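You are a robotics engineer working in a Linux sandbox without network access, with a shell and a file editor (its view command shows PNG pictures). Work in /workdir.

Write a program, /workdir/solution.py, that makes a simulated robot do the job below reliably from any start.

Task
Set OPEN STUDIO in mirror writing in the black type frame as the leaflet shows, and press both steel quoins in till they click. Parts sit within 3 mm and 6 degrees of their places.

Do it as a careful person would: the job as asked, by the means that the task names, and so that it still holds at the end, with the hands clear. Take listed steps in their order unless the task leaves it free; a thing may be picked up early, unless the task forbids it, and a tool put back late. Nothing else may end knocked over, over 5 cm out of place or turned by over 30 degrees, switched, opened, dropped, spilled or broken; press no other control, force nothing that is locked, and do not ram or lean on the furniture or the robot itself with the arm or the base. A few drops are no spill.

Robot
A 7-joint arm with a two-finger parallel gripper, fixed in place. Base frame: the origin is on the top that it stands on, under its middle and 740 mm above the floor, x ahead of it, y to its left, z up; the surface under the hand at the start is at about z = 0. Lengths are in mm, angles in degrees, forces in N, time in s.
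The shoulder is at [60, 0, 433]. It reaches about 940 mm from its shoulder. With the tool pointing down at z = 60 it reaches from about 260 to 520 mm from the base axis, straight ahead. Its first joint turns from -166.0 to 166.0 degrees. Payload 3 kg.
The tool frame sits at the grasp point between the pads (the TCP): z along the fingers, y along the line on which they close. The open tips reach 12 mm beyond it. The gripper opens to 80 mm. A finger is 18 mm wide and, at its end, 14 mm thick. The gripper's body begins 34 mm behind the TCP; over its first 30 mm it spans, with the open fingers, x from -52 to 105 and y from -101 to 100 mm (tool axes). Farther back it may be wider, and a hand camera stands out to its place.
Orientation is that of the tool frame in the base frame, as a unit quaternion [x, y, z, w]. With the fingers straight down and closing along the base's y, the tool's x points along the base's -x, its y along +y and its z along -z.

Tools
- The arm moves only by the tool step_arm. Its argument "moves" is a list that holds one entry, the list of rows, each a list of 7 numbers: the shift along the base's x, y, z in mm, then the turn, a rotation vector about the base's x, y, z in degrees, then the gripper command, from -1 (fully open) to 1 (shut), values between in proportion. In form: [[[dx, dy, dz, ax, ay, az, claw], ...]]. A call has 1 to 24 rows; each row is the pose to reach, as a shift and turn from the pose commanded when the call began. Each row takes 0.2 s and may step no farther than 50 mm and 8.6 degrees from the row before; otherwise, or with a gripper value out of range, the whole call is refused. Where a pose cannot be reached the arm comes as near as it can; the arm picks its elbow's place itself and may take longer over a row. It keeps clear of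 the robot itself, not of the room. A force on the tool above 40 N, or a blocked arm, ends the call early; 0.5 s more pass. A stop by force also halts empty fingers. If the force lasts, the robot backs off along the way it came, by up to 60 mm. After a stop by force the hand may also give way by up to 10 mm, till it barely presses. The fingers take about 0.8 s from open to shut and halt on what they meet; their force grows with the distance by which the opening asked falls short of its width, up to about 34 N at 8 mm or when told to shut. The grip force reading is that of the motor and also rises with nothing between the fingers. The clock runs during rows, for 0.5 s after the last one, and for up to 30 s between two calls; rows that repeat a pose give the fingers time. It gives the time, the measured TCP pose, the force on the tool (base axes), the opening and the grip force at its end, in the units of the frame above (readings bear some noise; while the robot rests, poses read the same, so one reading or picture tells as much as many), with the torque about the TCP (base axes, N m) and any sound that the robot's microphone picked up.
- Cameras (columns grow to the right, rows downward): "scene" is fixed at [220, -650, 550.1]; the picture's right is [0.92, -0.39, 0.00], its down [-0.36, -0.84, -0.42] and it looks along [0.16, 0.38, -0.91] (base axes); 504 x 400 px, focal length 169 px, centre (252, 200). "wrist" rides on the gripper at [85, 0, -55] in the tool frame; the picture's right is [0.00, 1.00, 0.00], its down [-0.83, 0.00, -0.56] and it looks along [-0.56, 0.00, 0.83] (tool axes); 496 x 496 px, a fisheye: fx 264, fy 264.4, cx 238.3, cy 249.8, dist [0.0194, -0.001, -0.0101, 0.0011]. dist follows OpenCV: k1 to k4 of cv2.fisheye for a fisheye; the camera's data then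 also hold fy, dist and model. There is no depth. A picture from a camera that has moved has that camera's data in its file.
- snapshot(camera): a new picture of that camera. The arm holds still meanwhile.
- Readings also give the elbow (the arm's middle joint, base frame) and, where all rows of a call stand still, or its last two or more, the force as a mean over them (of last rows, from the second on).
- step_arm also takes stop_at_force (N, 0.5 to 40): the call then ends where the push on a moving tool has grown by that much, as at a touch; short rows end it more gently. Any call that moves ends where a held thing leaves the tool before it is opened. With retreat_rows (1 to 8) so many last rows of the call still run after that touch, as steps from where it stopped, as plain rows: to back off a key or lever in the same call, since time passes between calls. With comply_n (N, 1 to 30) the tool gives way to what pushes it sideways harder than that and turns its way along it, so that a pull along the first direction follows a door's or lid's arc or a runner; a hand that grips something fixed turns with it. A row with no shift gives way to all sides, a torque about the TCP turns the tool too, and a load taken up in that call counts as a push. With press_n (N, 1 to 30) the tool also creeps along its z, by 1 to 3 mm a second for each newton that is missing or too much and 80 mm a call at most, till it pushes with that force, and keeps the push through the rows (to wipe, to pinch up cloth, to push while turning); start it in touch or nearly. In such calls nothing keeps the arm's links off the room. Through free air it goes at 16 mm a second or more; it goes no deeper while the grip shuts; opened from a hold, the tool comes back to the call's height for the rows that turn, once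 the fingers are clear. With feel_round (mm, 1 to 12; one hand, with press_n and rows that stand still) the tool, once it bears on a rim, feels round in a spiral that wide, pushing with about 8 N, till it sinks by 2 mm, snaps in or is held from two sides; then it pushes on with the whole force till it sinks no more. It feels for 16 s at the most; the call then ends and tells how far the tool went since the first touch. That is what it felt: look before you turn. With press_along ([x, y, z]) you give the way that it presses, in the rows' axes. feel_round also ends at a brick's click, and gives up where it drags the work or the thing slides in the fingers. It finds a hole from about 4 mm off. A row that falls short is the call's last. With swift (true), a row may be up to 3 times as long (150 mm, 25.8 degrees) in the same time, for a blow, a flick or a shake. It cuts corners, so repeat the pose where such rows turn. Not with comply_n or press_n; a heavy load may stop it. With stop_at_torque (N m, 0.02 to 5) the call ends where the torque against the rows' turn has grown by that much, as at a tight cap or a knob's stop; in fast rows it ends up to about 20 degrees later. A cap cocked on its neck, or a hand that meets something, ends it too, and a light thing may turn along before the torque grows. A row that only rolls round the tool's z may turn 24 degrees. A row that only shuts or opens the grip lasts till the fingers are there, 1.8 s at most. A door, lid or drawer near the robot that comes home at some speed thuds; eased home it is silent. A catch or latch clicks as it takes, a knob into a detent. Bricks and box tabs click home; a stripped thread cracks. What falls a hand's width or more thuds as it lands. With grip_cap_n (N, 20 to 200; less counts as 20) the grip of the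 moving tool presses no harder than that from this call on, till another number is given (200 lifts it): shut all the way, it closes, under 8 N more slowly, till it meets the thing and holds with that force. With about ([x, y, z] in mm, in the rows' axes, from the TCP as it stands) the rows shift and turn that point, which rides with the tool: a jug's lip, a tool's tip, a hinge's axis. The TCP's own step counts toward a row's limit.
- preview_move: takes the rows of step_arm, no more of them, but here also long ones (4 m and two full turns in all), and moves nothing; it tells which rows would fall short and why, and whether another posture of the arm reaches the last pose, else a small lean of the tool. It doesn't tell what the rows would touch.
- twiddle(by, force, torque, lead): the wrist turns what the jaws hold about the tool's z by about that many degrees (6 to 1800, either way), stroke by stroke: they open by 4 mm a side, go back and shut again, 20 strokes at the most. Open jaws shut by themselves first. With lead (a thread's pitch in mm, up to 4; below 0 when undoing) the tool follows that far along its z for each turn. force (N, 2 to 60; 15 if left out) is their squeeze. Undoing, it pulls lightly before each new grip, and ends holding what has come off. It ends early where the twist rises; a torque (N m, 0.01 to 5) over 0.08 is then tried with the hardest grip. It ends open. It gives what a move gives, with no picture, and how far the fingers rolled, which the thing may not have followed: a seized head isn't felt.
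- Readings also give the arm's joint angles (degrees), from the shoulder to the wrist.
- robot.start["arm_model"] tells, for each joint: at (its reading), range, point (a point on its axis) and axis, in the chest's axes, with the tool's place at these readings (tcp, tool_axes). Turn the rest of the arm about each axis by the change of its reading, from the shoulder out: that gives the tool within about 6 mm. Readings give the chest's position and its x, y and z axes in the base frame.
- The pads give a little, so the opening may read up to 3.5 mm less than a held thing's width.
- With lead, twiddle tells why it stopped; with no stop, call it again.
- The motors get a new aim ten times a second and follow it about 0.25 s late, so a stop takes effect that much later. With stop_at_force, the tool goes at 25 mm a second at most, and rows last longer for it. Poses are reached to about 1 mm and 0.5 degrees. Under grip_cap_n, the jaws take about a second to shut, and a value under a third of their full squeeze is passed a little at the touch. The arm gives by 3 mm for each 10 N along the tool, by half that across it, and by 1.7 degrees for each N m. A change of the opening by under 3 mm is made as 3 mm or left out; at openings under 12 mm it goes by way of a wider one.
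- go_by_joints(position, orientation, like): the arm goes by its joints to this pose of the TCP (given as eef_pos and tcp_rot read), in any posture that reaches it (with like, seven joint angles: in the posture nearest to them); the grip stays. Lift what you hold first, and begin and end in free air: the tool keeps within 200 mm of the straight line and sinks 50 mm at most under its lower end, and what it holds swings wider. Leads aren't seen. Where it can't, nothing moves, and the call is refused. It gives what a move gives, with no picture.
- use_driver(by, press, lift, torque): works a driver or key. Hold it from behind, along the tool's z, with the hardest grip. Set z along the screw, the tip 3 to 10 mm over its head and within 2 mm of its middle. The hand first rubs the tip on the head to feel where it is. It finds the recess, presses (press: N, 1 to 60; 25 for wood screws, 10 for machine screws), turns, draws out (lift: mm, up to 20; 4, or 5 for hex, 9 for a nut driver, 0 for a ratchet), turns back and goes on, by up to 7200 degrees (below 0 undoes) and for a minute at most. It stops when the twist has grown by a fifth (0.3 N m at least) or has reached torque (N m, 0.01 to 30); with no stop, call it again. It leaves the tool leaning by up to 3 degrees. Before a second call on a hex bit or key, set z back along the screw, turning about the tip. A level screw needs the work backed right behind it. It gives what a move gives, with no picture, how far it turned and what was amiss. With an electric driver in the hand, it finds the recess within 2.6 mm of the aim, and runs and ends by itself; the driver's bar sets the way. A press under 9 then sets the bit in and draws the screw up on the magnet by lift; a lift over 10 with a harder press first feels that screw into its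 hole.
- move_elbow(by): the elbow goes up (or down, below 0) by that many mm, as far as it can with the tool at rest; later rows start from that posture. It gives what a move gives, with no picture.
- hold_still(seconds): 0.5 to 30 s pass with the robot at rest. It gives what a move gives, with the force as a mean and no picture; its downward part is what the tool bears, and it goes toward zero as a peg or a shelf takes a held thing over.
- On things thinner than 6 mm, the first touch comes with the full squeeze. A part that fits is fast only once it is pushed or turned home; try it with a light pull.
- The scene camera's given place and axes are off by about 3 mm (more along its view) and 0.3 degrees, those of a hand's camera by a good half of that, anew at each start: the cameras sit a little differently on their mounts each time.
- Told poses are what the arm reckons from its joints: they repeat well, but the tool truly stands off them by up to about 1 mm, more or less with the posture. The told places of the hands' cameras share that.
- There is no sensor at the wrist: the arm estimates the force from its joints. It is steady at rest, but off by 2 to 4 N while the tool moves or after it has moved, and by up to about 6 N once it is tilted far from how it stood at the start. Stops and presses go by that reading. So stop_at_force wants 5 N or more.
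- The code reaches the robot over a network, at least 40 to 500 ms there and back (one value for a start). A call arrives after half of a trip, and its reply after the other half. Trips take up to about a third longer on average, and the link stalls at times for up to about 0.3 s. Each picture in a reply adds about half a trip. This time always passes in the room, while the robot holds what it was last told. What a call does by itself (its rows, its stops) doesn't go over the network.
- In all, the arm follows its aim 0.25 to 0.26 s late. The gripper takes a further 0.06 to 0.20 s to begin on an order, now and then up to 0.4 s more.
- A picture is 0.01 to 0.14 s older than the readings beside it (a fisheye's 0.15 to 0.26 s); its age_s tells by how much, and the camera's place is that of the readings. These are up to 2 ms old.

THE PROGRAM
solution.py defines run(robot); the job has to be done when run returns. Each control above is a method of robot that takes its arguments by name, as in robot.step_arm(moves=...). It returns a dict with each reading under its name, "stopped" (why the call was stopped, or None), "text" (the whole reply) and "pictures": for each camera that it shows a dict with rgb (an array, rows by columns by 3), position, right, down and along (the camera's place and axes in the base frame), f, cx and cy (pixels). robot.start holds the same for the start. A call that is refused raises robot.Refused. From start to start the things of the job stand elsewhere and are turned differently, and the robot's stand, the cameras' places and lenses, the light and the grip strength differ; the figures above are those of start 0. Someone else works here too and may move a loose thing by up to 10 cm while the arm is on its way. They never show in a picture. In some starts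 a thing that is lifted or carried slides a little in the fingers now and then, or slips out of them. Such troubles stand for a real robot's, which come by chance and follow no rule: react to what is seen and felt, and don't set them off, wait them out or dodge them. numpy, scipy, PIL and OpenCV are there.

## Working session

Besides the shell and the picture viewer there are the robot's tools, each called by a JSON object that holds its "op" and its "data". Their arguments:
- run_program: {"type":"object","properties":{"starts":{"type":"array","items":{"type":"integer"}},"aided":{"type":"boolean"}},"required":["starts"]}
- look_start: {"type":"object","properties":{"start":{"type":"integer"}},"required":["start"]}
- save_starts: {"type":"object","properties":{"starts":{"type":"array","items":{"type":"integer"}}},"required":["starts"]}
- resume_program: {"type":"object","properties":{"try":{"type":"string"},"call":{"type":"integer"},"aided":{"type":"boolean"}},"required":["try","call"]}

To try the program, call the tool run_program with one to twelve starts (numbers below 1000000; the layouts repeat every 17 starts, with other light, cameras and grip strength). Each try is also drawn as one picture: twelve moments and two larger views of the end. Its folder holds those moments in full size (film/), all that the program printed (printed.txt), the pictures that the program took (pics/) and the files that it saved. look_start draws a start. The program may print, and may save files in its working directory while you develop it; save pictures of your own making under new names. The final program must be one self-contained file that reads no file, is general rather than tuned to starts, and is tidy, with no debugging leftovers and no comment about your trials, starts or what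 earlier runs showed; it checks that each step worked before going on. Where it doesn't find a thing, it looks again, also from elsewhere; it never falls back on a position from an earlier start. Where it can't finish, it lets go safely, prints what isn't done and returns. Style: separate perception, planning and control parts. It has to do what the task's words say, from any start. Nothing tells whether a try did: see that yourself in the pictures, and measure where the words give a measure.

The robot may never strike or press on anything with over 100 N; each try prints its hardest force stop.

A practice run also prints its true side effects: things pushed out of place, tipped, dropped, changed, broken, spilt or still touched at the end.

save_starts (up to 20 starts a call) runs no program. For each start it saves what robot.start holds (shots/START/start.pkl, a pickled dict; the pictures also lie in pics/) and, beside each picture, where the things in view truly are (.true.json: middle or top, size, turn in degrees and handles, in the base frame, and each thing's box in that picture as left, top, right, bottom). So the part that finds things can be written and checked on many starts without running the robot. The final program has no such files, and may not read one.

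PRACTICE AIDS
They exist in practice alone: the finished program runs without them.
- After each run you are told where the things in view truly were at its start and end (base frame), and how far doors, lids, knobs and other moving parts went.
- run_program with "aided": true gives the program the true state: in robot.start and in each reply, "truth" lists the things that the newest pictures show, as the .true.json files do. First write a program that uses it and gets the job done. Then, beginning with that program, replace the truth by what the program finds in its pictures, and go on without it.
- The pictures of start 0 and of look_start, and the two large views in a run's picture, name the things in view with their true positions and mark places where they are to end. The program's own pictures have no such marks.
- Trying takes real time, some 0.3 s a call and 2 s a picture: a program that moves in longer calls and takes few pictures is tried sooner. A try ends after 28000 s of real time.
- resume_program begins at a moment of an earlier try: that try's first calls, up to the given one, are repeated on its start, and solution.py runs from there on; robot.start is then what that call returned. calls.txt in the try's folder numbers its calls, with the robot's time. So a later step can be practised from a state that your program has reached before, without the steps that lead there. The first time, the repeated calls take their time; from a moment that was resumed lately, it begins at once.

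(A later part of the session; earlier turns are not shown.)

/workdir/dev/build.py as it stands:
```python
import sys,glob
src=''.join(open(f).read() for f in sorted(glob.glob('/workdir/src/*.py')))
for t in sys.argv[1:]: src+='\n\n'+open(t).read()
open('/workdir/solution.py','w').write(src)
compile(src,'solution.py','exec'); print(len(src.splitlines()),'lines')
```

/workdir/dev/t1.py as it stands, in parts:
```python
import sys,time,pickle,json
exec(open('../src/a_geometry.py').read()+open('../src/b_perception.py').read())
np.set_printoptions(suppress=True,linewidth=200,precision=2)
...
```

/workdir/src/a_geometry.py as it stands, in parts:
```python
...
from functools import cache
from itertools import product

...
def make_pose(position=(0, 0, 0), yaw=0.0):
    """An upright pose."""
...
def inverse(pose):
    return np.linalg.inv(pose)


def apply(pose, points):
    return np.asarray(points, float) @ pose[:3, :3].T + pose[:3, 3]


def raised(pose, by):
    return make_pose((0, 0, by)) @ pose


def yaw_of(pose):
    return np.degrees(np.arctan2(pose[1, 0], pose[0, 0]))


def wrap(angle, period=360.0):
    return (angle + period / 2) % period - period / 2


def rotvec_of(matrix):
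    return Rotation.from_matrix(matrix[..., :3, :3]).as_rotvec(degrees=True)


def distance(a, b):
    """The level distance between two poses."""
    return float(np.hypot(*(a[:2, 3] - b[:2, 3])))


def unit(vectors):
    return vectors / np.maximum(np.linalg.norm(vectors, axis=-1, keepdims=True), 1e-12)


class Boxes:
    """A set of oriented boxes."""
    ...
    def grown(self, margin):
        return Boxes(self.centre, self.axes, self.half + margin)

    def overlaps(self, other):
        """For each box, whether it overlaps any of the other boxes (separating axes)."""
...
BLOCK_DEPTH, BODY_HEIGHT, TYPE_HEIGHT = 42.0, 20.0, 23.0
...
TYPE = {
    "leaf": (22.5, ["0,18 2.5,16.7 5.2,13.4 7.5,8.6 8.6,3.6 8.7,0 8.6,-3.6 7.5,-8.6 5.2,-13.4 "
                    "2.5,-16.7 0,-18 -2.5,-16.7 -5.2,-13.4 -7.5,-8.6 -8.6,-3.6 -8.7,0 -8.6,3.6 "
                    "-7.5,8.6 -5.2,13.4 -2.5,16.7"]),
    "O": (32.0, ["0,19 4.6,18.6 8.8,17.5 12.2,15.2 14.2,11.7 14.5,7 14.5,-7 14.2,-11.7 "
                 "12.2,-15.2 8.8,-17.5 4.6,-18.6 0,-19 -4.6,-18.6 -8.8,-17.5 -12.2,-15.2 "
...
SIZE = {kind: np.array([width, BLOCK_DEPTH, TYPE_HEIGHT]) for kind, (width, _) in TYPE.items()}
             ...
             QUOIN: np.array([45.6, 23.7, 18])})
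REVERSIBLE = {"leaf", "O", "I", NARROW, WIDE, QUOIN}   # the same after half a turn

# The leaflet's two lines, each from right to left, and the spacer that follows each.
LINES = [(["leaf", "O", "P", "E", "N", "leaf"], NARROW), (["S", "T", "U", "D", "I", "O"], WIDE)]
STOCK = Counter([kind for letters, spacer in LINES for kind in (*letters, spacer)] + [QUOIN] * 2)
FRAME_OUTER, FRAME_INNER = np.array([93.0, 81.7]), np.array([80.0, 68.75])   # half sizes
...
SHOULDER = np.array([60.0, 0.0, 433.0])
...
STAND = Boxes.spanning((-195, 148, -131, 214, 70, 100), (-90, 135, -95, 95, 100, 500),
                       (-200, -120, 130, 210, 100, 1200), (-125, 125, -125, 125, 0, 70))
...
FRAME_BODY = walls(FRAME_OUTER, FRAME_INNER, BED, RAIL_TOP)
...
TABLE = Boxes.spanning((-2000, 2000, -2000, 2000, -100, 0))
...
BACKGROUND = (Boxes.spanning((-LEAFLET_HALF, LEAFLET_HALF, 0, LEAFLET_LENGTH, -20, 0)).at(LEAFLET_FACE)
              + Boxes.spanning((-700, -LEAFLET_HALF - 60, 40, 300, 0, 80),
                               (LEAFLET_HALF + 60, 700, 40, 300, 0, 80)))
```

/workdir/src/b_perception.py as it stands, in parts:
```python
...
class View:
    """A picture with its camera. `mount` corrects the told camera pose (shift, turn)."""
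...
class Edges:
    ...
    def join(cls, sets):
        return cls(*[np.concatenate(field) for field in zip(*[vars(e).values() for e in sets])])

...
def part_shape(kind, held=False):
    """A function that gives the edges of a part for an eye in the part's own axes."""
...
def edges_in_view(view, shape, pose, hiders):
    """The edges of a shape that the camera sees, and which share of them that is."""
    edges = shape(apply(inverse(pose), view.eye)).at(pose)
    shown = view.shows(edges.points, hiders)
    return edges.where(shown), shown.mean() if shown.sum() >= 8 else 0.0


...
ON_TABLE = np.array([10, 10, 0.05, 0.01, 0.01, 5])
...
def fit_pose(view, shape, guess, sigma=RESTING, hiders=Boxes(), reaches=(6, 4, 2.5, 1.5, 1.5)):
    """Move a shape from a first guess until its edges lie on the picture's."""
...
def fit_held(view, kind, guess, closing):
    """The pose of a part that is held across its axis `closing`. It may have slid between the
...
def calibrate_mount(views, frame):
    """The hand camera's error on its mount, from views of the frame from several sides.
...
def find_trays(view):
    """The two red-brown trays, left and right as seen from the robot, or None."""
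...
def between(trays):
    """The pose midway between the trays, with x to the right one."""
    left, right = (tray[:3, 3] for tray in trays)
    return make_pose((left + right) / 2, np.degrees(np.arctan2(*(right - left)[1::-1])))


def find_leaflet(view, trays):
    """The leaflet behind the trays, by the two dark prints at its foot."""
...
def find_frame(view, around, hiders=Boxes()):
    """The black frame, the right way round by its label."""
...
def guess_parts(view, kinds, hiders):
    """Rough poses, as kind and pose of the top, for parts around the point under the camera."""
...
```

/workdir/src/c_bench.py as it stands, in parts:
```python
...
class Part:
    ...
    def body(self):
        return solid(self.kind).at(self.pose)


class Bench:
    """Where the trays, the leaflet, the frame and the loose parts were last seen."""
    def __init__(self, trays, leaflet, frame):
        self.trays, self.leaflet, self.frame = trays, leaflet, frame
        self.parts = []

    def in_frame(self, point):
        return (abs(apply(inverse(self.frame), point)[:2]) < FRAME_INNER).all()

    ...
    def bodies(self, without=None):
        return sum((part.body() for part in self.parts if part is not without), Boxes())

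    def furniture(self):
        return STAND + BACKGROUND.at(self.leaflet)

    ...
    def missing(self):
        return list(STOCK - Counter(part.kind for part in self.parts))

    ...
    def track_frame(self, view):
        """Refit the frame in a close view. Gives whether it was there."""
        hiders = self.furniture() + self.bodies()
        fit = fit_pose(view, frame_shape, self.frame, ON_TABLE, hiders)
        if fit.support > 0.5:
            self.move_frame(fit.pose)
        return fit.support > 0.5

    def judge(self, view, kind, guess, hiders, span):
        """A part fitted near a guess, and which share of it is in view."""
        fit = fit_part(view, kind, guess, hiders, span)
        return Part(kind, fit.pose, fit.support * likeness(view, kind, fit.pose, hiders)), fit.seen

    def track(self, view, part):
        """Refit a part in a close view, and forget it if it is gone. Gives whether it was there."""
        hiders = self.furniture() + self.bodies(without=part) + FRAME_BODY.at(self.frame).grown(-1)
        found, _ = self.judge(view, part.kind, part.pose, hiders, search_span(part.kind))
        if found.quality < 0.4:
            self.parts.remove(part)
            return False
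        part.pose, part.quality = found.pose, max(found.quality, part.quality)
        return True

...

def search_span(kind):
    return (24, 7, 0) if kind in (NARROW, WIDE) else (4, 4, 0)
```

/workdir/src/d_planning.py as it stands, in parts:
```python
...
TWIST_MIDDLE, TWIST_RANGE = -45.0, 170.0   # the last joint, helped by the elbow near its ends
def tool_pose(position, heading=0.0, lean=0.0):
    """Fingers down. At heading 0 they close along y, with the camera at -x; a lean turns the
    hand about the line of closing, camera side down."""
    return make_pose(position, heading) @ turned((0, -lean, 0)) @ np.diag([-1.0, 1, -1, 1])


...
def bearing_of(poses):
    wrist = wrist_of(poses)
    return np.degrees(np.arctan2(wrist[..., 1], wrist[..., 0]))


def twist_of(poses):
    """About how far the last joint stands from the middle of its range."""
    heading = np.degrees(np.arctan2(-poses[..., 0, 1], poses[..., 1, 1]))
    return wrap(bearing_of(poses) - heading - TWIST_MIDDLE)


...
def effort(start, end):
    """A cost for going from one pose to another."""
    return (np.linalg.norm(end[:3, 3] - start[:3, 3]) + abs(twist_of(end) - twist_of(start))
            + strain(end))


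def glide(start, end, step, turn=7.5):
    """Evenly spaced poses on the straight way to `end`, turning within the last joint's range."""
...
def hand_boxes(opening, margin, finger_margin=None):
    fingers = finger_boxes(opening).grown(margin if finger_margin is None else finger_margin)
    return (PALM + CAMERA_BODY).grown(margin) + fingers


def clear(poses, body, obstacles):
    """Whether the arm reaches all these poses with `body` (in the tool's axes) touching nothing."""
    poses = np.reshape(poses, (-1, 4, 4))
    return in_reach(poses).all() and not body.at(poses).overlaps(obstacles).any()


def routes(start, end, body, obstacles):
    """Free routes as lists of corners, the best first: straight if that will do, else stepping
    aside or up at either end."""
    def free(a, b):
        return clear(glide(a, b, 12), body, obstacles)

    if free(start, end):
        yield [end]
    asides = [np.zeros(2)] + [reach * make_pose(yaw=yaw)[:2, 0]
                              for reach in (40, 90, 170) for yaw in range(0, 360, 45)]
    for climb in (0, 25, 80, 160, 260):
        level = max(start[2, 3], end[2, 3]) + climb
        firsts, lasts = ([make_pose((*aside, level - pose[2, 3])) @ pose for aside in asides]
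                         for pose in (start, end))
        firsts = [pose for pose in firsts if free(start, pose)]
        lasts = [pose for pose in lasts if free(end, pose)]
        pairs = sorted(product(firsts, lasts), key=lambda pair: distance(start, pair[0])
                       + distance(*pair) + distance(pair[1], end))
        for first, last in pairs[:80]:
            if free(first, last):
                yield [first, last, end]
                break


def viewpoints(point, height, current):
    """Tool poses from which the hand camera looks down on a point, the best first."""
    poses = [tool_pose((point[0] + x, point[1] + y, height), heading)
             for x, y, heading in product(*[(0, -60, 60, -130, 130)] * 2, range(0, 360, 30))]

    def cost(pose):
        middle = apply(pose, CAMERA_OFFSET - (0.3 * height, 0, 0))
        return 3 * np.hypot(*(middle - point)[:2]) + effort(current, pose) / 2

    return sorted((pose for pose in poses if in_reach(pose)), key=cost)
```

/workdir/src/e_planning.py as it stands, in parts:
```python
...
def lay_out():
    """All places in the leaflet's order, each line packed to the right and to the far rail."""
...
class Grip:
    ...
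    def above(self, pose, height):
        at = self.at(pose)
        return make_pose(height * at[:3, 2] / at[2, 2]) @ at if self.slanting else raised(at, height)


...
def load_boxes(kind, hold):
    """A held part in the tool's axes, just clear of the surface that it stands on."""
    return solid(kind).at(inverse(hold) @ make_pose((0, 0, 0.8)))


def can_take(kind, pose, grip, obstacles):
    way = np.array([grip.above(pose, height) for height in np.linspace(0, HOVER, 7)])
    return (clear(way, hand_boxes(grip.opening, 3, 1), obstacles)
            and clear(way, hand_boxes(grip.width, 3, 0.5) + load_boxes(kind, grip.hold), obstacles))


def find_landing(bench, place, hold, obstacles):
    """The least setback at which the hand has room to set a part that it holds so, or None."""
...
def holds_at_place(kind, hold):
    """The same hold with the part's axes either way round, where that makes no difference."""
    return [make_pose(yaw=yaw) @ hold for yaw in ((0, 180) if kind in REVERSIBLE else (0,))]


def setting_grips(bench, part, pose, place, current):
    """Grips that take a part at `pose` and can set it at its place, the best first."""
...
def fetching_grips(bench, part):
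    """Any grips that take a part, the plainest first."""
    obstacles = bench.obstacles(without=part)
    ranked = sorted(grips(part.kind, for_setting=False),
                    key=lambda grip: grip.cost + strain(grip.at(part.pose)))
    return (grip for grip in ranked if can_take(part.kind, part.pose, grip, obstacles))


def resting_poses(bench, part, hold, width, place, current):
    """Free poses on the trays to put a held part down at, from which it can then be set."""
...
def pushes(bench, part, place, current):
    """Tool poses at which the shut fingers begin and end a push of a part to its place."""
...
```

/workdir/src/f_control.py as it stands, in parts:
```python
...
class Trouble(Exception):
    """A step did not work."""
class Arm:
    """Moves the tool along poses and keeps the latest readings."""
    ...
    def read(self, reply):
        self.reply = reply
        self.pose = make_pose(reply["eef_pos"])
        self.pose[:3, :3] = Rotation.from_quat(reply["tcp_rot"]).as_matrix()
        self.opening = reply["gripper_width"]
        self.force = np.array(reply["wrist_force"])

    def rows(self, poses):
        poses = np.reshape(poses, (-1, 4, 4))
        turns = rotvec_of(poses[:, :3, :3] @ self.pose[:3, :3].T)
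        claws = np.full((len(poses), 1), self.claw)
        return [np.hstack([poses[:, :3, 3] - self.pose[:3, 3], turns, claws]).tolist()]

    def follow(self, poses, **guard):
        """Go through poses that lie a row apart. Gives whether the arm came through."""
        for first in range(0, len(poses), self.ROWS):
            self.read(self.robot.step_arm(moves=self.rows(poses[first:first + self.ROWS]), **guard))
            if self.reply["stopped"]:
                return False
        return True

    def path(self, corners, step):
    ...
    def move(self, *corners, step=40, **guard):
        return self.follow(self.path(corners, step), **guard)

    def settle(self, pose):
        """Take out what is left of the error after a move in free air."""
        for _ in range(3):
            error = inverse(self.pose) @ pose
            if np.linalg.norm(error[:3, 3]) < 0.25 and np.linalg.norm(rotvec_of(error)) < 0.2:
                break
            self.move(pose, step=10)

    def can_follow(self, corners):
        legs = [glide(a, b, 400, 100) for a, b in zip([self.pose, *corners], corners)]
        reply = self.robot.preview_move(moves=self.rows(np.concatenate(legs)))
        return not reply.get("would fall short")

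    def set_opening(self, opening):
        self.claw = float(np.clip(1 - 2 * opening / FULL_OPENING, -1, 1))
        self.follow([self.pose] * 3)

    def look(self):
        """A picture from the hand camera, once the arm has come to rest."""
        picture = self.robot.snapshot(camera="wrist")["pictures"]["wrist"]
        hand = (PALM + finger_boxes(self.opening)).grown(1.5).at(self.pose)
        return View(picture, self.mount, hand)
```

```bash
cd /workdir && python3 - <<'E'
p='src/d_planning.py'; s=open(p).read()
a=s.index("def routes(");b=s.index("def viewpoints(")
s=s[:a]+'''def routes(start, end, opening, load, obstacles):
    """Free routes as lists of corners, the best first: straight if that will do, else stepping
    aside or up at either end. The long leg keeps a wider berth than those steps."""
    close, wide = hand_boxes(opening, 1.5, 0) + load, hand_boxes(opening, 8, 4) + load.grown(3)

    def free(a, b, body):
        return clear(glide(a, b, 10, 5), body, obstacles)

    if free(start, end, close if effort(start, end) < 25 else wide):
        yield [end]
    asides = [np.zeros(2)] + [reach * make_pose(yaw=yaw)[:2, 0]
                              for reach in (30, 80, 160) for yaw in range(0, 360, 45)]
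    for climb in (0, 25, 80, 160):
        level = max(start[2, 3], end[2, 3]) + climb
        firsts, lasts = ([step for step in (make_pose((*aside, level - pose[2, 3])) @ pose
                                            for aside in asides)
                          if clear(step, wide, obstacles) and free(pose, step, close)]
                         for pose in (start, end))
        pairs = sorted(product(firsts, lasts), key=lambda pair: distance(start, pair[0])
                       + distance(*pair) + distance(pair[1], end))
        for first, last in pairs:
            if free(first, last, wide):
                yield [first, last, end]
                break


'''+s[b:]
open(p,'w').write(s)

p='src/c_bench.py'; s=open(p).read()
a=s.index("    def track(self");b=s.index("def search_span")
s=s[:a]+'''    def review(self, view):
        """Refit the parts that are close and well in view; look for those that are gone.
        Gives the parts that were where they had been."""
        confirmed, lost = [], []
        fixed = self.furniture() + FRAME_BODY.at(self.frame).grown(-1)
        for part in self.parts:
            if np.hypot(*(part.pose[:2, 3] - view.eye[:2])) > 1.3 * (view.eye[2] - TYPE_HEIGHT):
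                continue
            hiders = fixed + self.bodies(without=part).grown(-1.5)
            if edges_in_view(view, part_shape(part.kind), part.pose, hiders)[1] < 0.6:
                continue
            found, _ = self.judge(view, part.kind, part.pose, hiders, search_span(part.kind))
            if found.quality < 0.35:
                lost.append(part)
            else:
                part.pose, part.quality = found.pose, max(found.quality, part.quality)
                confirmed.append(part)
        for part in lost:
            self.forget(part)
        if lost:
            self.discover(view, self.missing())
        return confirmed

    def forget(self, part):
        self.parts.remove(part)
        self.last_seen[part.kind] = part.pose

    def discover(self, view, kinds):
        """Look for parts of these kinds all over a view; better finds replace worse ones."""
        finds, hiders = [], self.furniture()
        for kind, top in guess_parts(view, kinds, hiders):
            point = top[:3, 3]
            for _ in range(2):
                floor = self.floor(point)
                point = view.eye + (top[:3, 3] - view.eye) * (
                    (floor + min(SIZE[kind][2], 21.5) - view.eye[2]) / (top[2, 3] - view.eye[2]))
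            for flip in (0, 180) if kind in NEARLY_REVERSIBLE else (0,):
                guess = make_pose((*point[:2], floor), yaw_of(top) + flip)
                part, seen = self.judge(view, kind, guess, hiders, search_span(kind))
                if kind in NEARLY_REVERSIBLE:   # in doubt, it lies the way it did, or the tray does
                    turn = yaw_of(part.pose) - yaw_of(self.last_seen.get(kind, self.trays[0]))
                    part.quality += NEARLY_REVERSIBLE[kind] * (abs(wrap(turn)) < 90)
                if part.quality > 0.55 and seen > 0.8:
                    finds.append(part)
        known, self.parts = self.parts, []
        for part in sorted(known + finds, key=lambda part: -part.quality):
            core = part.body().grown(-2.5)
            if part.kind in self.missing() and not core.overlaps(self.bodies()).any():
                self.parts.append(part)


'''+s[b:]
s=s.replace("        self.parts = []\n","        self.parts, self.last_seen = [], {}\n",1)
open(p,'w').write(s)
p='src/a_geometry.py'; s=open(p).read()
s=s.replace("# the same after half a turn\n","# the same after half a turn\nNEARLY_REVERSIBLE = {\"N\": 0.1, \"S\": 0.05}               # and how little a picture tells then\n")
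open(p,'w').write(s)

p='src/f_control.py'; s=open(p).read()
s=s.replace('''            self.read(self.robot.step_arm(moves=self.rows(poses[first:first + self.ROWS]), **guard))
            if self.reply["stopped"]:
                return False
        return True
''','''            chunk = poses[first:first + self.ROWS]
            self.read(self.robot.step_arm(moves=self.rows(chunk), **guard))
            if self.reply["stopped"] or not self.is_at(chunk[-1], 5, 1):
                return False
        return True

    def is_at(self, pose, shift, turn):
        error = inverse(self.pose) @ pose
        return np.linalg.norm(error[:3, 3]) < shift and np.linalg.norm(rotvec_of(error)) < turn
''')
s=s.replace('''            error = inverse(self.pose) @ pose
            if np.linalg.norm(error[:3, 3]) < 0.25 and np.linalg.norm(rotvec_of(error)) < 0.2:
                break
            self.move(pose, step=10)
''','''            if not self.is_at(pose, 0.25, 0.2):
                self.move(pose, step=10)

    def raise_elbow(self):
        """Turning the tool swings the elbow aside; bring it back over the line of the arm."""
        bearing = make_pose(SHOULDER, bearing_of(self.pose))
        if abs(apply(inverse(bearing), self.reply["elbow"])[1]) > 25:
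            self.read(self.robot.move_elbow(by=300))
''')
open(p,'w').write(s)
E
cat > src/g_job.py <<'E'


# ======================================================================================
# Control: the job
# ======================================================================================

GUARD = 8.0          # a push that ends a careful move
SEARCH_HEIGHT = 160.0


class Job:
    def __init__(self, robot):
        self.robot, self.arm = robot, Arm(robot)
        self.places = lay_out()
        self.bench = None
        self.held = self.hold = self.grip = None   # the part in the hand, and how it is held

    # ---- getting about ----

    def travel(self, goal, obstacles=None):
        """Go to a pose by a free route. Gives False, without moving, if there is none."""
        arm = self.arm
        obstacles = obstacles or self.bench.obstacles(without=self.held)
        load = load_boxes(self.held.kind, self.hold) if self.held else Boxes()
        for route in routes(arm.pose, goal, arm.opening, load, obstacles):
            if arm.can_follow(route):
                arrived = arm.move(*route, step=25 if self.held else 40)
                self.check_hold()
                if not arrived:
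                    raise Trouble(f"the arm did not get through ({arm.reply['stopped']})")
                arm.raise_elbow()
                return True
        return False

    def visit(self, goals, obstacles=None):
        """Go to the first of some poses that can be reached and take a picture there."""
        known = obstacles or self.bench.obstacles()
        free = (goal for goal in goals if clear(goal, hand_boxes(self.arm.opening, 8), known))
        if any(self.travel(goal, known) for goal in islice(free, 6)):
            return self.arm.look()
        return None

    def rise(self, height):
        self.arm.move(raised(self.arm.pose, height), step=15)

    # ---- looking ----

    def survey(self):
        """Find the trays, the leaflet and the frame, calibrate the hand camera, find the parts."""
        arm = self.arm
        trays = find_trays(View(self.robot.start["pictures"]["scene"]))
        middle = between(trays)
        self.rise(max(0.0, 340 - arm.pose[2, 3]))
        rough = STAND.grown(4) + TABLE + BACKGROUND.at(middle @ make_pose((0, 125, 0)))
        view = self.visit([tool_pose(apply(middle, (0, y, 340)), yaw_of(middle) + 90 + turn)
                           for turn, y in product((0, 30, -30, 60, -60), (0, 40))], rough)
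        trays = [fit_pose(view, tray_shape, tray, ON_TABLE, reaches=(10, 6, 4, 2.5, 1.5)).pose
                 for tray in trays]
        leaflet, frame = find_leaflet(view, trays), find_frame(view, middle[:3, 3])
        self.bench = Bench(trays, leaflet.pose, frame.pose)
        self.calibrate()
        for tray in trays:
            self.search_at(apply(tray, (0, 40, 0)), STOCK)
            self.search_at(apply(tray, (0, -110, 0)), STOCK)

    def calibrate(self):
        views, centre, twist = [], self.bench.frame[:2, 3], twist_of(self.arm.pose)
        bearing = bearing_of(tool_pose((*centre, 0)))
        twists = sorted((-135, -45, 45, 135), key=lambda t: (abs(t - twist) > 45, t * np.sign(twist)))
        for twist in twists:
            views.append(self.visit([tool_pose((*centre, z), bearing - TWIST_MIDDLE - twist)
                                     for z in (90, 120, 160)]))
        views = [view for view in views if view]
        self.arm.mount, self.bench.frame, support = calibrate_mount(views, self.bench.frame)

    def search_at(self, point, kinds):
        view = self.visit(viewpoints(point, SEARCH_HEIGHT, self.arm.pose))
        if view:
            self.bench.discover(view, kinds)

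    def find(self, kind):
        """Look for a missing part where it was last seen, then around there, then everywhere."""
        bench = self.bench
        middle = between(bench.trays)
        points = [apply(middle, (x, y, 0)) for y in (20, -110, -230) for x in range(-400, 401, 133)]
        last = bench.last_seen.get(kind, self.arm.pose)[:3, 3]
        points.sort(key=lambda point: np.hypot(*(point - last)[:2]))
        for point in [last] + points:
            self.search_at(point, bench.missing())
            if kind not in bench.missing():
                return
        raise Trouble(f"a {kind} part was not found")

    def inspect_frame(self):
        """Refit the frame and what lies in it from where the hand is."""
        view = self.arm.look()
        if not self.bench.track_frame(view):
            raise Trouble("the frame is not where it was")
        return view

    # ---- handling parts ----

    def check_hold(self):
        if self.held and ("left" in (self.arm.reply["stopped"] or "")
                          or self.arm.opening < self.grip.width - 5):
            part, self.held = self.held, None
            part.pose = self.arm.pose @ inverse(self.hold)
            self.bench.forget(part)
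            raise Trouble(f"the {part.kind} part slipped out")

    def take(self, part, options):
        """Pick a part up by the first grip that `options` gives for it and the arm can reach.
        Gives False if there is none."""
        arm, bench = self.arm, self.bench
        for _ in range(4):
            for grip in islice(options(), 8):
                arm.set_opening(grip.opening)
                if self.travel(grip.above(part.pose, HOVER)):
                    break
            else:
                return False
            before = part.pose
            if part not in bench.review(arm.look()):
                raise Trouble(f"the {part.kind} part is not where it was")
            if distance(before, part.pose) < 6 and can_take(part.kind, part.pose, grip,
                                                            bench.obstacles(without=part)):
                break
        else:
            raise Trouble(f"the {part.kind} part could not be approached")
        arm.move(grip.above(part.pose, 30), step=10)
        if not arm.move(grip.at(part.pose), step=4, stop_at_force=GUARD):
            arm.move(grip.above(part.pose, HOVER), step=10)
            raise Trouble(f"the fingers met something beside the {part.kind} part")
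        arm.settle(grip.at(part.pose))
        arm.set_opening(0)
        if not -4 < arm.opening - grip.width < (grip.opening - grip.width - 4 if grip.skew else 1.5):
            arm.set_opening(grip.opening)
            arm.move(grip.above(part.pose, HOVER), step=10)
            raise Trouble(f"the grip on the {part.kind} part failed")
        self.held, self.grip = part, grip
        self.hold = inverse(grip.at(part.pose) @ inverse(grip.hold)) @ arm.pose
        arm.move(grip.above(part.pose, 1), grip.above(part.pose, CARRY), step=8)
        self.check_hold()
        return True

    def let_go(self):
        arm, part = self.arm, self.held
        pose = arm.pose @ inverse(self.hold)
        part.pose = make_pose((*pose[:2, 3], self.bench.floor(pose[:3, 3])), yaw_of(pose))
        self.held = None
        arm.set_opening(self.grip.width + RELEASE)

    def put_aside(self, place):
        """Put the held part down on a tray, so that it can be taken afresh."""
        arm = self.arm
        poses = resting_poses(self.bench, self.held, self.hold, self.grip.width, place, arm.pose)
        for pose in islice(poses, 6):
            if self.travel(raised(pose @ self.hold, CARRY)):
                arm.move(raised(pose @ self.hold, -0.3), step=3, stop_at_force=GUARD)
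                self.check_hold()
                self.let_go()
                self.rise(HOVER)
                return
        raise Trouble(f"there is no room to put the {self.held.kind} part down")

    def land(self, place):
        """Set the held part down in the frame. Gives False if the hand has no room for that."""
        arm, bench, part = self.arm, self.bench, self.held
        obstacles = bench.obstacles(without=part)
        for hold in sorted(holds_at_place(part.kind, self.hold),
                           key=lambda hold: effort(arm.pose, bench.frame @ place.home @ hold)):
            setback = find_landing(bench, place, hold, obstacles)
            if setback is not None and self.travel(
                    bench.frame @ place.home @ make_pose((0, -setback, CARRY)) @ hold):
                break
        else:
            return False
        self.hold = hold
        part.pose = arm.pose @ inverse(hold)
        view = self.inspect_frame()
        fit = fit_held(view, part.kind, part.pose, self.grip.closing)
        self.hold = inverse(fit.pose) @ arm.pose
        setback = find_landing(bench, place, self.hold, bench.obstacles(without=part))
        if setback is None:
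            return False

        def at(x, z):
            return bench.frame @ place.home @ make_pose((x, -setback, z)) @ self.hold

        aside = -2.5 if part.kind in TYPE else 0
        arm.move(at(aside, CARRY - 4), step=10)
        arm.settle(at(aside, CARRY - 4))
        if part.kind in TYPE:
            height = 16 if place.ends_line else 1
            self.lower(at(aside, height))
            arm.move(at(0.3, height), step=0.7, stop_at_force=6)
            aside = (place.home[0, 3] - SIZE[part.kind][0] / 2 + FRAME_INNER[0]) / -2 * place.ends_line
            if place.ends_line:
                arm.move(at(aside, height), step=1)
                self.lower(at(aside, 1))
        self.lower(at(aside, place.drop), must=False)
        self.let_go()
        self.rise(CARRY)
        return True

    def lower(self, pose, must=True):
        came = self.arm.move(pose, step=3, stop_at_force=GUARD)
        self.check_hold()
        if must and not came:
            self.rise(CARRY)
            raise Trouble(f"the {self.held.kind} part met something in the frame")

    def push_home(self, part, place):
        arm = self.arm
        arm.set_opening(0)
        for start, end in pushes(self.bench, part, place, arm.pose):
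            if self.travel(raised(start, CARRY)):
                break
        else:
            raise Trouble(f"there is no room to push the {part.kind} part")
        arm.settle(raised(start, CARRY))
        if arm.move(start, step=4, stop_at_force=GUARD):
            arm.settle(start)
            near = end @ make_pose(inverse(end)[:3, :3] @ unit((start - end)[:3, 3]) * 3)
            if arm.move(near, step=3, stop_at_force=GUARD):
                arm.move(end, step=0.7, stop_at_force=6)
            arm.move(make_pose(2 * unit((start - end)[:3, 3])) @ arm.pose)
            part.pose = self.bench.frame @ place.home
        self.rise(HOVER)
        self.bench.review(self.inspect_frame())

    # ---- the sequence ----

    def bring(self, place, done):
        bench = self.bench
        loose = [part for part in bench.parts if part.kind == place.kind and part not in done]
        if not loose:
            self.find(place.kind)
            return
        part = min(loose, key=lambda part: (not bench.in_frame(part.pose[:3, 3]),
                                            distance(part.pose, bench.trays[0])))
        if self.take(part, lambda: setting_grips(bench, part, part.pose, place, self.arm.pose)):
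            if self.land(place):
                return part
        elif not self.take(part, lambda: fetching_grips(bench, part)):
            raise Trouble(f"the {part.kind} part cannot be reached")
        self.put_aside(place)
E
sed -i 's/from itertools import product/from itertools import islice, product/' src/a_geometry.py
cat > dev/hooks.py <<'E'
import pickle,time,traceback,sys
np.set_printoptions(suppress=True,linewidth=250,precision=2)
_f=open("dev.txt","w"); LOG=[]; JOB=[None]; _print=print; NCALL=[0]; TRUTH={}
def note(*a): _f.write(" ".join(map(str,a))+"\n"); _f.flush()
f3=lambda M:'(%.1f,%.1f,%.1f|%.1f)'%(*M[:3,3],yaw_of(M))
f6=lambda M:'(%.2f,%.2f,%.2f|%.1f,%.1f,%.1f)'%(*M[:3,3],*rotvec_of(M))
class Spy:
    def __init__(s,r): s._r=r; s.start=r.start; s.Refused=r.Refused
    def __getattr__(s,n):
        def call(**k):
            r=getattr(s._r,n)(**k); NCALL[0]+=1; j=JOB[0]
            if n=='snapshot':
                b=j.bench
                LOG.append(dict(n=NCALL[0],tag=sys._getframe(2).f_code.co_name+'/'+sys._getframe(3).f_code.co_name,pic=r['pictures'][k['camera']],pose=j.arm.pose,w=j.arm.opening,truth=r.get('truth'),mount=j.arm.mount,
                    held=j.held and (j.held.kind,j.hold,j.grip.closing),bench=b and dict(trays=b.trays,leaflet=b.leaflet,frame=b.frame,parts=[(p.kind,p.pose,p.quality) for p in b.parts])))
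                note(NCALL[0],'  snap',len(LOG)-1,LOG[-1]['tag'])
            elif n=='preview_move':
                if r.get('would fall short'): note(NCALL[0],'  preview:',r['text'][:160].replace('\n',' '))
            else:
                p=np.array(r['eef_pos']); F=np.array(r['wrist_force']); w=''
                if j.bench is not None:
                    q=apply(inverse(j.bench.frame),p)
                    if np.hypot(*q[:2])<130: p=q; F=j.bench.frame[:3,:3].T@F; w='F'
                fr=sys._getframe(1)
                while not isinstance(fr.f_locals.get('self'),Job) and fr.f_back: fr=fr.f_back
                extra={a:b for a,b in r.items() if a not in('stopped','text','clock','eef_pos','tcp_rot','wrist_force','wrist_torque','gripper_width','grasp_force','joint angles','elbow','truth','pictures','chest position','chest axes',"joints allow a turn about the tool's z of")}
                note(NCALL[0],'  %.0fs'%r['clock'],fr.f_code.co_name,n if n!='step_arm' else len(k['moves'][0]),w+str(p),'f',F.round(1),'w',r['gripper_width'],r['grasp_force'],r['stopped'] or '',extra or '',np.round(r['joint angles']).astype(int) if fr.f_code.co_name=='travel' else '')
            return r
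        return call
def _wrap(obj,name,show):
    old=obj[name] if isinstance(obj,dict) else getattr(obj,name)
    def new(*a,**k):
        r=old(*a,**k); show(r,*a,**k); return r
    obj.__setitem__(name,new) if isinstance(obj,dict) else setattr(obj,name,new)
_wrap(globals(),'fit_held',lambda r,v,kind,g,c:note('   held',kind,f6(inverse(g)@r.pose),'sup %.2f seen %.2f'%(r.support,r.seen)))
_wrap(globals(),'calibrate_mount',lambda r,v,f:note('   mount',r[0],f3(r[1]),'%.2f'%r[2],len(v)))
_wrap(Bench,'discover',lambda r,b,v,k:note('   discover missing',b.missing(),' '.join('%s%.2f'%(p.kind[:2],p.quality) for p in b.parts)))
_mf=Bench.move_frame
def _move_frame(b,pose): note('   frame moved',f3(inverse(b.frame)@pose)); _mf(b,pose)
Bench.move_frame=_move_frame
_rv=Bench.review
def _review(b,v):
    old={p:p.pose for p in b.parts}; r=_rv(b,v)
    note('   review',' '.join(p.kind[:2]+('F'+f3(inverse(b.frame)@p.pose) if b.in_frame(p.pose[:3,3]) else f3(inverse(old[p])@p.pose)) for p in r)); return r
Bench.review=_review
_init=Job.__init__
def _jinit(j,robot): JOB[0]=j; _init(j,Spy(robot))
Job.__init__=_jinit
def finish(): pickle.dump(LOG,open('log.pkl','wb'))
E
cat > dev/x1.py <<'E'
def run(robot):
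    job=Job(robot); done=[]
    try:
        job.survey()
        for place in job.places[:14]:
            note('== place',place.kind,f3(place.home))
            for _ in range(6):
                try:
                    part=job.bring(place,done)
                    if part:
                        job.push_home(part,place); done.append(part); break
                except Trouble as t:
                    note('TROUBLE',t)
                    if job.held: raise
            else: break
    except Exception: note(traceback.format_exc())
    finally: finish()
E
python3 dev/build.py dev/hooks.py dev/x1.py
```

```text
1561 lines
```

{"op": "run_program", "data": {"starts": [0], "aided": true}}

```text
start 0: the program ran to its end; ended at 704 s after 501 calls; force stops 0; side effects: tf second is still touched; picture: runs/009_start0/film.png
truly, at the start (base frame, mm): type frame middle [311.0, -456.0, 9.0], turned -89.0 degrees; leaf block middle [321.0, -280.0, 17.0], turned -90.0 degrees; letter o block middle [321.0, -200.0, 17.0], turned -91.0 degrees; letter p block middle [241.0, -201.0, 17.0], turned -94.0 degrees; letter e block middle [401.0, -280.0, 17.0], turned -86.0 degrees; letter n block middle [401.0, -200.0, 17.0], turned -95.0 degrees; leaf block middle [230.0, -640.0, 17.0], turned -90.0 degrees; letter s block middle [241.0, -281.0, 17.0], turned -86.0 degrees; letter t block middle [321.0, -120.0, 17.0], turned -94.0 degrees; letter u block middle [105.0, -710.0, 12.0], turned 114.0 degrees; letter d block middle [401.0, -120.0, 17.0], turned -89.0 degrees; letter i block middle [165.0, -210.0, 12.0], turned 157.0 degrees; letter o block middle [230.0, -760.0, 17.0], turned -91.0 degrees; narrow spacer bar middle [295.0,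 -705.0, 13.0], turned -90.0 degrees; wide spacer bar middle [345.0, -705.0, 13.0], turned -90.0 degrees; spring quoin middle [400.0, -650.0, 14.0], turned -90.0 degrees
truly, at the end (base frame, mm): type frame middle [311.0, -456.0, 9.0], turned -89.0 degrees; leaf block middle [360.0, -525.0, 15.0], turned -89.0 degrees; letter o block middle [360.0, -497.0, 15.0], turned -89.0 degrees; letter p block middle [359.0, -468.0, 15.0], turned -89.0 degrees; letter e block middle [359.0, -445.0, 15.0], turned -89.0 degrees; letter n block middle [359.0, -417.0, 15.0], turned -89.0 degrees; leaf block middle [358.0, -388.0, 15.0], turned -89.0 degrees; letter s block middle [306.0, -523.0, 15.0], turned -89.0 degrees; letter t block middle [305.0, -497.0, 15.0], turned -89.0 degrees; letter u block middle [305.0, -471.0, 15.0], turned -89.0 degrees; letter d block middle [305.0, -440.0, 15.0], turned -90.0 degrees; letter i block middle [285.0, -420.0, 47.0], turned 91.0 degrees; letter o block middle [230.0, -760.0, 17.0], turned -91.0 degrees; narrow spacer bar middle [332.0, -456.0, 11.0], turned -89.0 degrees; wide spacer bar middle [345.0, -705.0, 13.0], turned -90.0 degrees; spring quoin middle [400.0, -650.0, 14.0], turned -90.0 degrees
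```

```bash
cd /workdir && wc -l src/*.py && cut -c1-190 runs/009_start0/dev.txt | sed -n 1,95p
```

```text
  225 src/a_geometry.py
  514 src/b_perception.py
  119 src/c_bench.py
  113 src/d_planning.py
  193 src/e_planning.py
   80 src/f_control.py
  247 src/g_job.py
 1491 total
1   2s rise 4 [ 356.7 -382.7  339.9] f [-0.7 -0.1  0.5] w 80.2 0.1   
3   3s travel 4 [ 320.4 -462.5  339.7] f [1.1 0.1 1.1] w 80.2 0.0   [-55   4  -5 128   0  48 -60]
4   snap 0 visit/survey
6   7s travel 8 F[-0.24 -0.18 90.01] f [0.2 0.2 0.5] w 80.2 0.2   [-61  35  -1 129   1  16 -91]
7   snap 1 visit/calibrate
9   12s travel 20 F[-0.04 -0.18 90.41] f [0.1 0.3 1.3] w 80.2 0.0   [-32  39 -24 126  43  22  24]
10   14s travel 6 F[-0.73  0.62 90.01] f [-0.4  0.   1.2] w 80.2 0.0   [-26  42 -30 126  51  25  55]
11   15s travel move_elbow F[-0.43  0.52 90.11] f [0.4 0.8 0.6] w 80.2 0.0  {'out of reach, approached as far as the arm can': 'row 1'} [-40  37 -17 128  33  19  67]
12   snap 2 visit/calibrate
14   19s travel 14 F[ 0.57  0.21 90.21] f [-0.8  0.8  0.2] w 80.2 0.1   [-58  35  -2 129   5  16  -4]
15   snap 3 visit/calibrate
17   24s travel 20 F[-0.33  0.22 90.01] f [0.4 0.4 0.3] w 80.2 0.1   [ -89   39   22  127  -41   21 -121]
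18   26s travel 5 F[ 0.06 -0.29 90.11] f [0.2 0.4 0.8] w 80.2 0.0   [ -95   41   28  126  -48   25 -146]
19   27s travel move_elbow F[-0.33  0.62 89.81] f [ 0.4 -0.3  2. ] w 80.2 0.1  {'out of reach, approached as far as the arm can': 'row 1'} [ -79   37   14  128  -28   18 -160]
20   snap 4 visit/calibrate
   mount [-0.54  1.56  1.42 -0.23 -0.   -0.04] (311.4,-457.1,0.0|-89.2) 0.68 4
22   30s travel 8 [ 296.2 -197.7  160.3] f [-0.6 -0.2  0.8] w 80.2 0.1   [ -83    6   34  170  -28    6 -171]
23   31s travel move_elbow [ 296.3 -198.   160.2] f [-0.6 -0.2  1.1] w 80.2 0.1  {'out of reach, approached as far as the arm can': 'row 1'} [ -83    6   34  170  -28    6 -171]
24   snap 5 visit/search_at
   discover missing ['leaf', 'O', 'narrow spacer', 'U', 'I', 'wide spacer', 'quoin'] le0.94 N0.91 T0.90 P0.90 E0.89 O0.89 D0.79 S0.68
26   42s travel 20 [ 268.1 -198.5  159.4] f [0.4 0.6 0.5] w 80.2 0.1   [-78   3  29 174 -17   4 -40]
27   43s travel 2 [ 267.6 -197.9  159.9] f [ 0.1 -0.1  0.8] w 80.2 0.1   [-83   3  31 174 -28   4 -24]
28   snap 6 visit/search_at
   discover missing ['leaf', 'O', 'narrow spacer', 'U', 'wide spacer', 'quoin'] le0.94 I0.93 N0.91 T0.90 P0.90 E0.89 O0.89 D0.79 S0.76
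30   52s travel 14 [ 350.2 -665.3  160.2] f [-0.5  0.2  0.6] w 80.2 0.1   [ -93   59   36   79  -38   54 -138]
31   53s travel move_elbow [ 350.6 -665.3  161.3] f [0.5 0.7 0.2] w 80.2 0.1  {'out of reach, approached as far as the arm can': 'row 1'} [ -72   52    7   81   -8   48 -152]
32   snap 7 visit/search_at
   discover missing ['U'] wi1.00 na0.96 le0.94 I0.93 N0.91 T0.90 P0.90 E0.89 O0.89 O0.87 le0.86 qu0.85 qu0.85 D0.79 S0.76
34   61s travel 5 [ 200.9 -664.6  159.4] f [-1.3 -0.5  0. ] w 80.2 0.1   [ -84   44    7   96   -7   41 -164]
35   snap 8 visit/search_at
   discover missing [] wi1.00 na0.98 le0.94 I0.93 N0.91 O0.91 T0.90 P0.90 E0.89 O0.89 U0.87 le0.86 qu0.85 qu0.85 D0.79 S0.76
== place leaf (68.8,47.8,3.0|0.0)
36   68s take 3 [ 200.6 -664.7  159.4] f [-1.8 -0.9  0.4] w 55.9 0.0  {'mean force': [-1.73, -0.92, 0.32]} 
38   71s travel 12 [ 321.6 -280.8   65.7] f [-0.3 -0.3  1. ] w 55.9 0.1   [ -48   31   -1  152  -10   -3 -129]
39   snap 9 take/bring
   review le(-0.2,-0.4,-0.0|-0.6) E(0.5,0.7,0.0|0.0) S(-0.1,-0.0,0.2|-0.2)
40   73s take 3 [ 322.6 -281.1   50.6] f [ 0.4 -0.7  1.3] w 55.9 0.0   
41   75s take 9 [ 321.1 -281.4   20.8] f [1.5 0.2 2. ] w 55.9 0.0   
42   76s take 2 [ 322.2 -281.6   20.6] f [0.3 0.4 0.6] w 55.9 0.1   
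43   77s take 2 [ 321.4 -281.    20.7] f [-0.8  0.5  2.4] w 55.9 0.0   
44   78s take 2 [ 322.3 -281.6   20.8] f [ 0.6 -0.9  1.4] w 55.9 0.0   
45   81s take 3 [ 322.2 -281.7   20.8] f [ 0.4 -0.9  1.4] w 42.2 33.8  {'mean force': [0.5, -0.84, 1.51]} 
46   83s take 7 [ 322.2 -280.5   52.8] f [0.7 0.6 0.3] w 42.2 33.7   
48   86s travel 11 F[69.53 28.56 50.7 ] f [-0.3  0.4 -0.2] w 42.2 33.7   [ -67   48    5  110   -9   22 -147]
49   snap 10 inspect_frame/land
   frame moved (-0.6,0.7,0.0|0.0)
   held leaf (0.05,0.29,0.01|0.0,0.0,0.0) sup 0.95 seen 0.61
50   87s land 2 F[67.5  28.03 46.47] f [-0.6 -0.7  1.1] w 42.2 34.0   
51   90s lower 10 F[66.5  28.25 19.17] f [-0.4 -0.9  1.3] w 42.2 33.8   
52   92s land 7 F[69.6  28.11 19.57] f [-4.1 -0.8  1.8] w 42.2 34.2   
53   93s lower 2 F[69.6  28.31 19.07] f [-3.   0.9  1.4] w 42.2 34.2   
54   94s let_go 3 F[70.39 27.59 18.87] f [-0.2 -0.1  0.4] w 47.9 0.0  {'mean force': [0.14, 0.88, 0.77]} 
55   96s rise 4 F[70.5  28.09 51.07] f [-0.1  0.6  0.3] w 47.9 0.0   
56   98s push_home 3 F[70.5  27.99 50.97] f [0.1 0.7 0.1] w 0.0 25.8  {'mean force': [0.69, -0.01, 0.08]} 
58   99s travel 2 F[68.61 -7.49 61.67] f [-1.2  0.8  0.2] w 0.0 26.0   [ -71   45    5  115  -10   21 -149]
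59   100s push_home 2 F[69.1  -8.59 62.57] f [ 0.4  0.9 -0.1] w 0.0 26.9   
60   101s push_home 2 F[68.1  -8.18 62.47] f [ 0.3 -0.   0.1] w 0.0 26.6   
61   102s push_home 2 F[68.52 -7.18 62.47] f [-0.3  0.5  0.4] w 0.0 26.7   
62   105s push_home 10 F[68.9  -8.49 30.07] f [-0.2 -0.1  0.5] w 0.0 26.5   
63   106s push_home 2 F[68.7  -8.49 30.07] f [-0.2  0.1  0.9] w 0.0 26.3   
64   107s push_home 2 F[68.52 -7.18 29.97] f [ 0.3 -1.3  1. ] w 0.0 26.6   
65   108s push_home 2 F[68.8  -8.49 30.77] f [-0.8 -0.3  0.5] w 0.0 26.3   
66   110s push_home 8 F[68.55  9.92 29.77] f [-0.5 -1.   0.9] w 0.0 26.6   
67   112s push_home 6 F[68.5  13.12 30.87] f [-0.2 -4.1  1. ] w 0.0 26.5   
68   113s push_home 2 F[68.08 12.22 31.07] f [ 0.7 -1.1  1.1] w 0.0 26.4   
69   115s rise 4 F[68.18 12.12 75.77] f [0.3 0.5 1.2] w 0.0 26.4   
70   snap 11 inspect_frame/push_home
   frame moved (0.2,-0.5,0.0|0.0)
   review leF(68.2,48.5,3.0|-0.2)
== place O (41.5,47.8,3.0|0.0)
71   117s take 3 F[67.98 12.55 75.43] f [0.2 0.5 1.7] w 55.5 0.0  {'mean force': [0.45, -0.39, 1.51]} 
73   120s travel 10 [ 320.8 -201.1   66.2] f [ 0.7 -1.3  1.6] w 55.5 0.1   [ -37   30   -3  160   -8  -11 -120]
74   snap 12 take/bring
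   review N(-0.2,0.9,0.2|0.2) P(-0.0,0.1,0.1|0.5) E(-0.1,-0.1,-0.1|0.3) O(0.1,-0.3,0.2|0.0) S(-0.1,0.1,0.2|-0.1)
75   122s take 3 [ 321.8 -200.6   50.6] f [ 0.9 -1.1  0.8] w 55.5 0.0   
76   124s take 9 [ 322.3 -201.1   21.1] f [0.2 0.6 0.6] w 55.5 0.1   
77   125s take 2 [ 322.2 -201.    21. ] f [0.6 0.5 0.7] w 55.5 0.1   
78   126s take 2 [ 321.1 -201.    21.2] f [0.7 0.3 0.2] w 55.5 0.0   
79   127s take 2 [ 322.  -201.1   20. ] f [-1.  -0.5 -0.1] w 55.5 0.1   
80   129s take 3 [ 322.  -201.1   20. ] f [-1.  -0.7  0. ] w 41.4 34.1  {'mean force': [-1.05, -0.61, -0.09]} 
81   131s take 7 [ 321.3 -201.1   53.6] f [-0.2 -0.1  0.9] w 42.2 34.2   
83   134s travel 13 F[41.61 29.22 49.33] f [-0.1 -0.3  0.4] w 42.2 34.2   [ -66   46    5  116  -12   18 -143]
84   snap 13 inspect_frame/land
   frame moved (0.1,-0.2,0.1|0.2)
   held O (0.02,0.68,0.07|-0.0,0.0,-0.0) sup 0.79 seen 0.92
85   136s land 2 F[38.85 28.02 45.07] f [-0.1  0.8  0.9] w 42.2 34.0   
86   137s land 2 F[39.67 29.21 46.17] f [-0.6 -0.6  0.4] w 42.2 33.9   
87   138s land 2 F[38.54 27.83 44.67] f [ 0.1 -0.   0.5] w 42.2 34.0   
88   139s land 2 F[38.97 29.02 46.27] f [-0.2  0.3  0.2] w 42.2 34.4   
89   142s lower 11 F[39.74 27.91 17.87] f [0.  0.3 1.6] w 42.2 34.4   
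90   144s land 5 F[41.54 27.78 18.67] f [-1.7  0.4 -0.2] w 42.2 33.7   
91   144s lower 2 F[41.66 28.78 17.97] f [-1.7  0.2  1.8] w 42.2 33.9   
92   146s let_go 3 F[41.66 28.78 17.87] f [-0.1  0.4  1.2] w 47.9 0.0  {'mean force': [0.25, 0.47, 1.46]} 
93   148s rise 4 F[41.66 28.67 49.17] f [ 0.2 -0.3  0.3] w 47.9 0.0   
94   149s push_home 3 F[41.66 28.77 49.17] f [ 0.4 -0.3  0.4] w 0.0 23.8  {'mean force': [-0.33, -0.45, 0.24]} 
```

```bash
cd /workdir && cut -c1-220 runs/009_start0/dev.txt | tail -42
```

```text
472   660s travel 19 [ 114.8 -205.1   68. ] f [2.8 0.  2.4] w 31.5 0.0   [-67  33 -14 150  36  51 -10]
473   661s travel move_elbow [ 114.9 -205.    67.9] f [2.8 0.  2.4] w 31.5 0.1  {'out of reach, approached as far as the arm can': 'row 1'} [-67  33 -14 150  36  51 -10]
474   snap 44 take/bring
   review I(0.4,-0.2,-0.0|-0.2)
475   663s take 4 [ 119.6 -187.2   52.8] f [0.3 1.9 1.8] w 31.5 0.1   
476   666s take 13 [ 129.6 -154.9   22.5] f [1.3 0.3 2.4] w 31.5 0.0   
477   667s take 2 [ 129.5 -154.9   22.5] f [2.9 0.6 3.7] w 31.5 0.1   
478   668s take 2 [ 130.  -154.9   23. ] f [3.  1.1 2.6] w 31.5 0.1   
479   670s take 3 [ 130. -155.   23.] f [3.1 1.  2.7] w 14.1 34.2  {'mean force': [3.09, 1.08, 2.79]} 
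480   672s take 9 [ 118.9 -189.7   55.6] f [2.8 0.7 1.9] w 14.1 33.8   
482   674s travel 6 [ 227.5 -202.1   59.6] f [2.4 1.7 2.1] w 14.1 33.6   [-56  35  -4 143  32  52  -1]
483   675s travel move_elbow [ 227.5 -202.1   59.5] f [2.2 2.1 2. ] w 14.1 34.1  {'out of reach, approached as far as the arm can': 'row 1'} [-56  35  -4 143  32  52  -1]
484   678s put_aside 12 [ 227.  -202.8   28.2] f [3.5 0.4 5.1] w 14.1 34.2   
485   680s let_go 3 [ 227.  -202.8   28.1] f [3.9 1.1 2.8] w 20.1 0.0  {'mean force': [3.77, 0.96, 3.08]} 
486   681s rise 4 [ 226.3 -203.2   73.1] f [3.5 1.1 2.6] w 20.1 0.0   
487   683s take 3 [ 226.3 -203.2   73. ] f [3.5 1.  2.6] w 55.9 0.1  {'mean force': [3.46, 1.05, 2.7]} 
489   688s travel 20 [ 223.6 -197.6   66.1] f [ 0.9 -0.8  0.5] w 55.9 0.0   [-42  32 -11 170 -15 -22 -37]
490   snap 45 take/bring
   review I(-0.5,0.7,0.0|0.3)
491   689s take 3 [ 224.4 -199.2   50. ] f [0.6 0.  1.6] w 55.9 0.1   
492   692s take 9 [ 224.  -198.7   21.2] f [-0.2 -0.3  1.7] w 55.9 0.1   
493   693s take 2 [ 223.6 -198.4   20.9] f [0.2 0.4 1.7] w 55.9 0.0   
494   694s take 2 [ 223.5 -199.    20.9] f [ 0.2 -0.8  0.9] w 55.9 0.1   
495   695s take 2 [ 224.5 -199.7   21.1] f [-0.6  0.8  1. ] w 55.9 0.0   
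496   697s take 3 [ 224.5 -199.7   21.1] f [-0.2  0.7  1.8] w 42.2 34.1  {'mean force': [-0.38, 0.77, 1.67]} 
497   699s take 7 [ 223.9 -198.1   51.8] f [0.9 0.  0.6] w 42.2 33.7   
499   702s travel 13 F[-40.83 -25.57  51.08] f [-0.3 -0.1  0.8] w 42.2 33.9   [-55  38  -4 135  15   8  16]
500   703s travel move_elbow F[-40.73 -25.67  51.18] f [-0.4  0.   0.9] w 42.2 33.7  {'out of reach, approached as far as the arm can': 'row 1'} [-55  38  -4 135  15   8  16]
501   snap 46 inspect_frame/land
   frame moved (0.1,-0.0,0.0|0.0)
   held I (-2.29,-0.57,3.90|-0.0,-5.5,0.1) sup 0.64 seen 0.75
TROUBLE there is no room to put the I part down
Traceback (most recent call last):
  File "solution.py", line 1553, in run
    part=job.bring(place,done)
  File "solution.py", line 1491, in bring
    self.put_aside(place)
    ~~~~~~~~~~~~~~^^^^^^^
  File "solution.py", line 1408, in put_aside
    raise Trouble(f"there is no room to put the {self.held.kind} part down")
<run_path>.Trouble: there is no room to put the I part down
```

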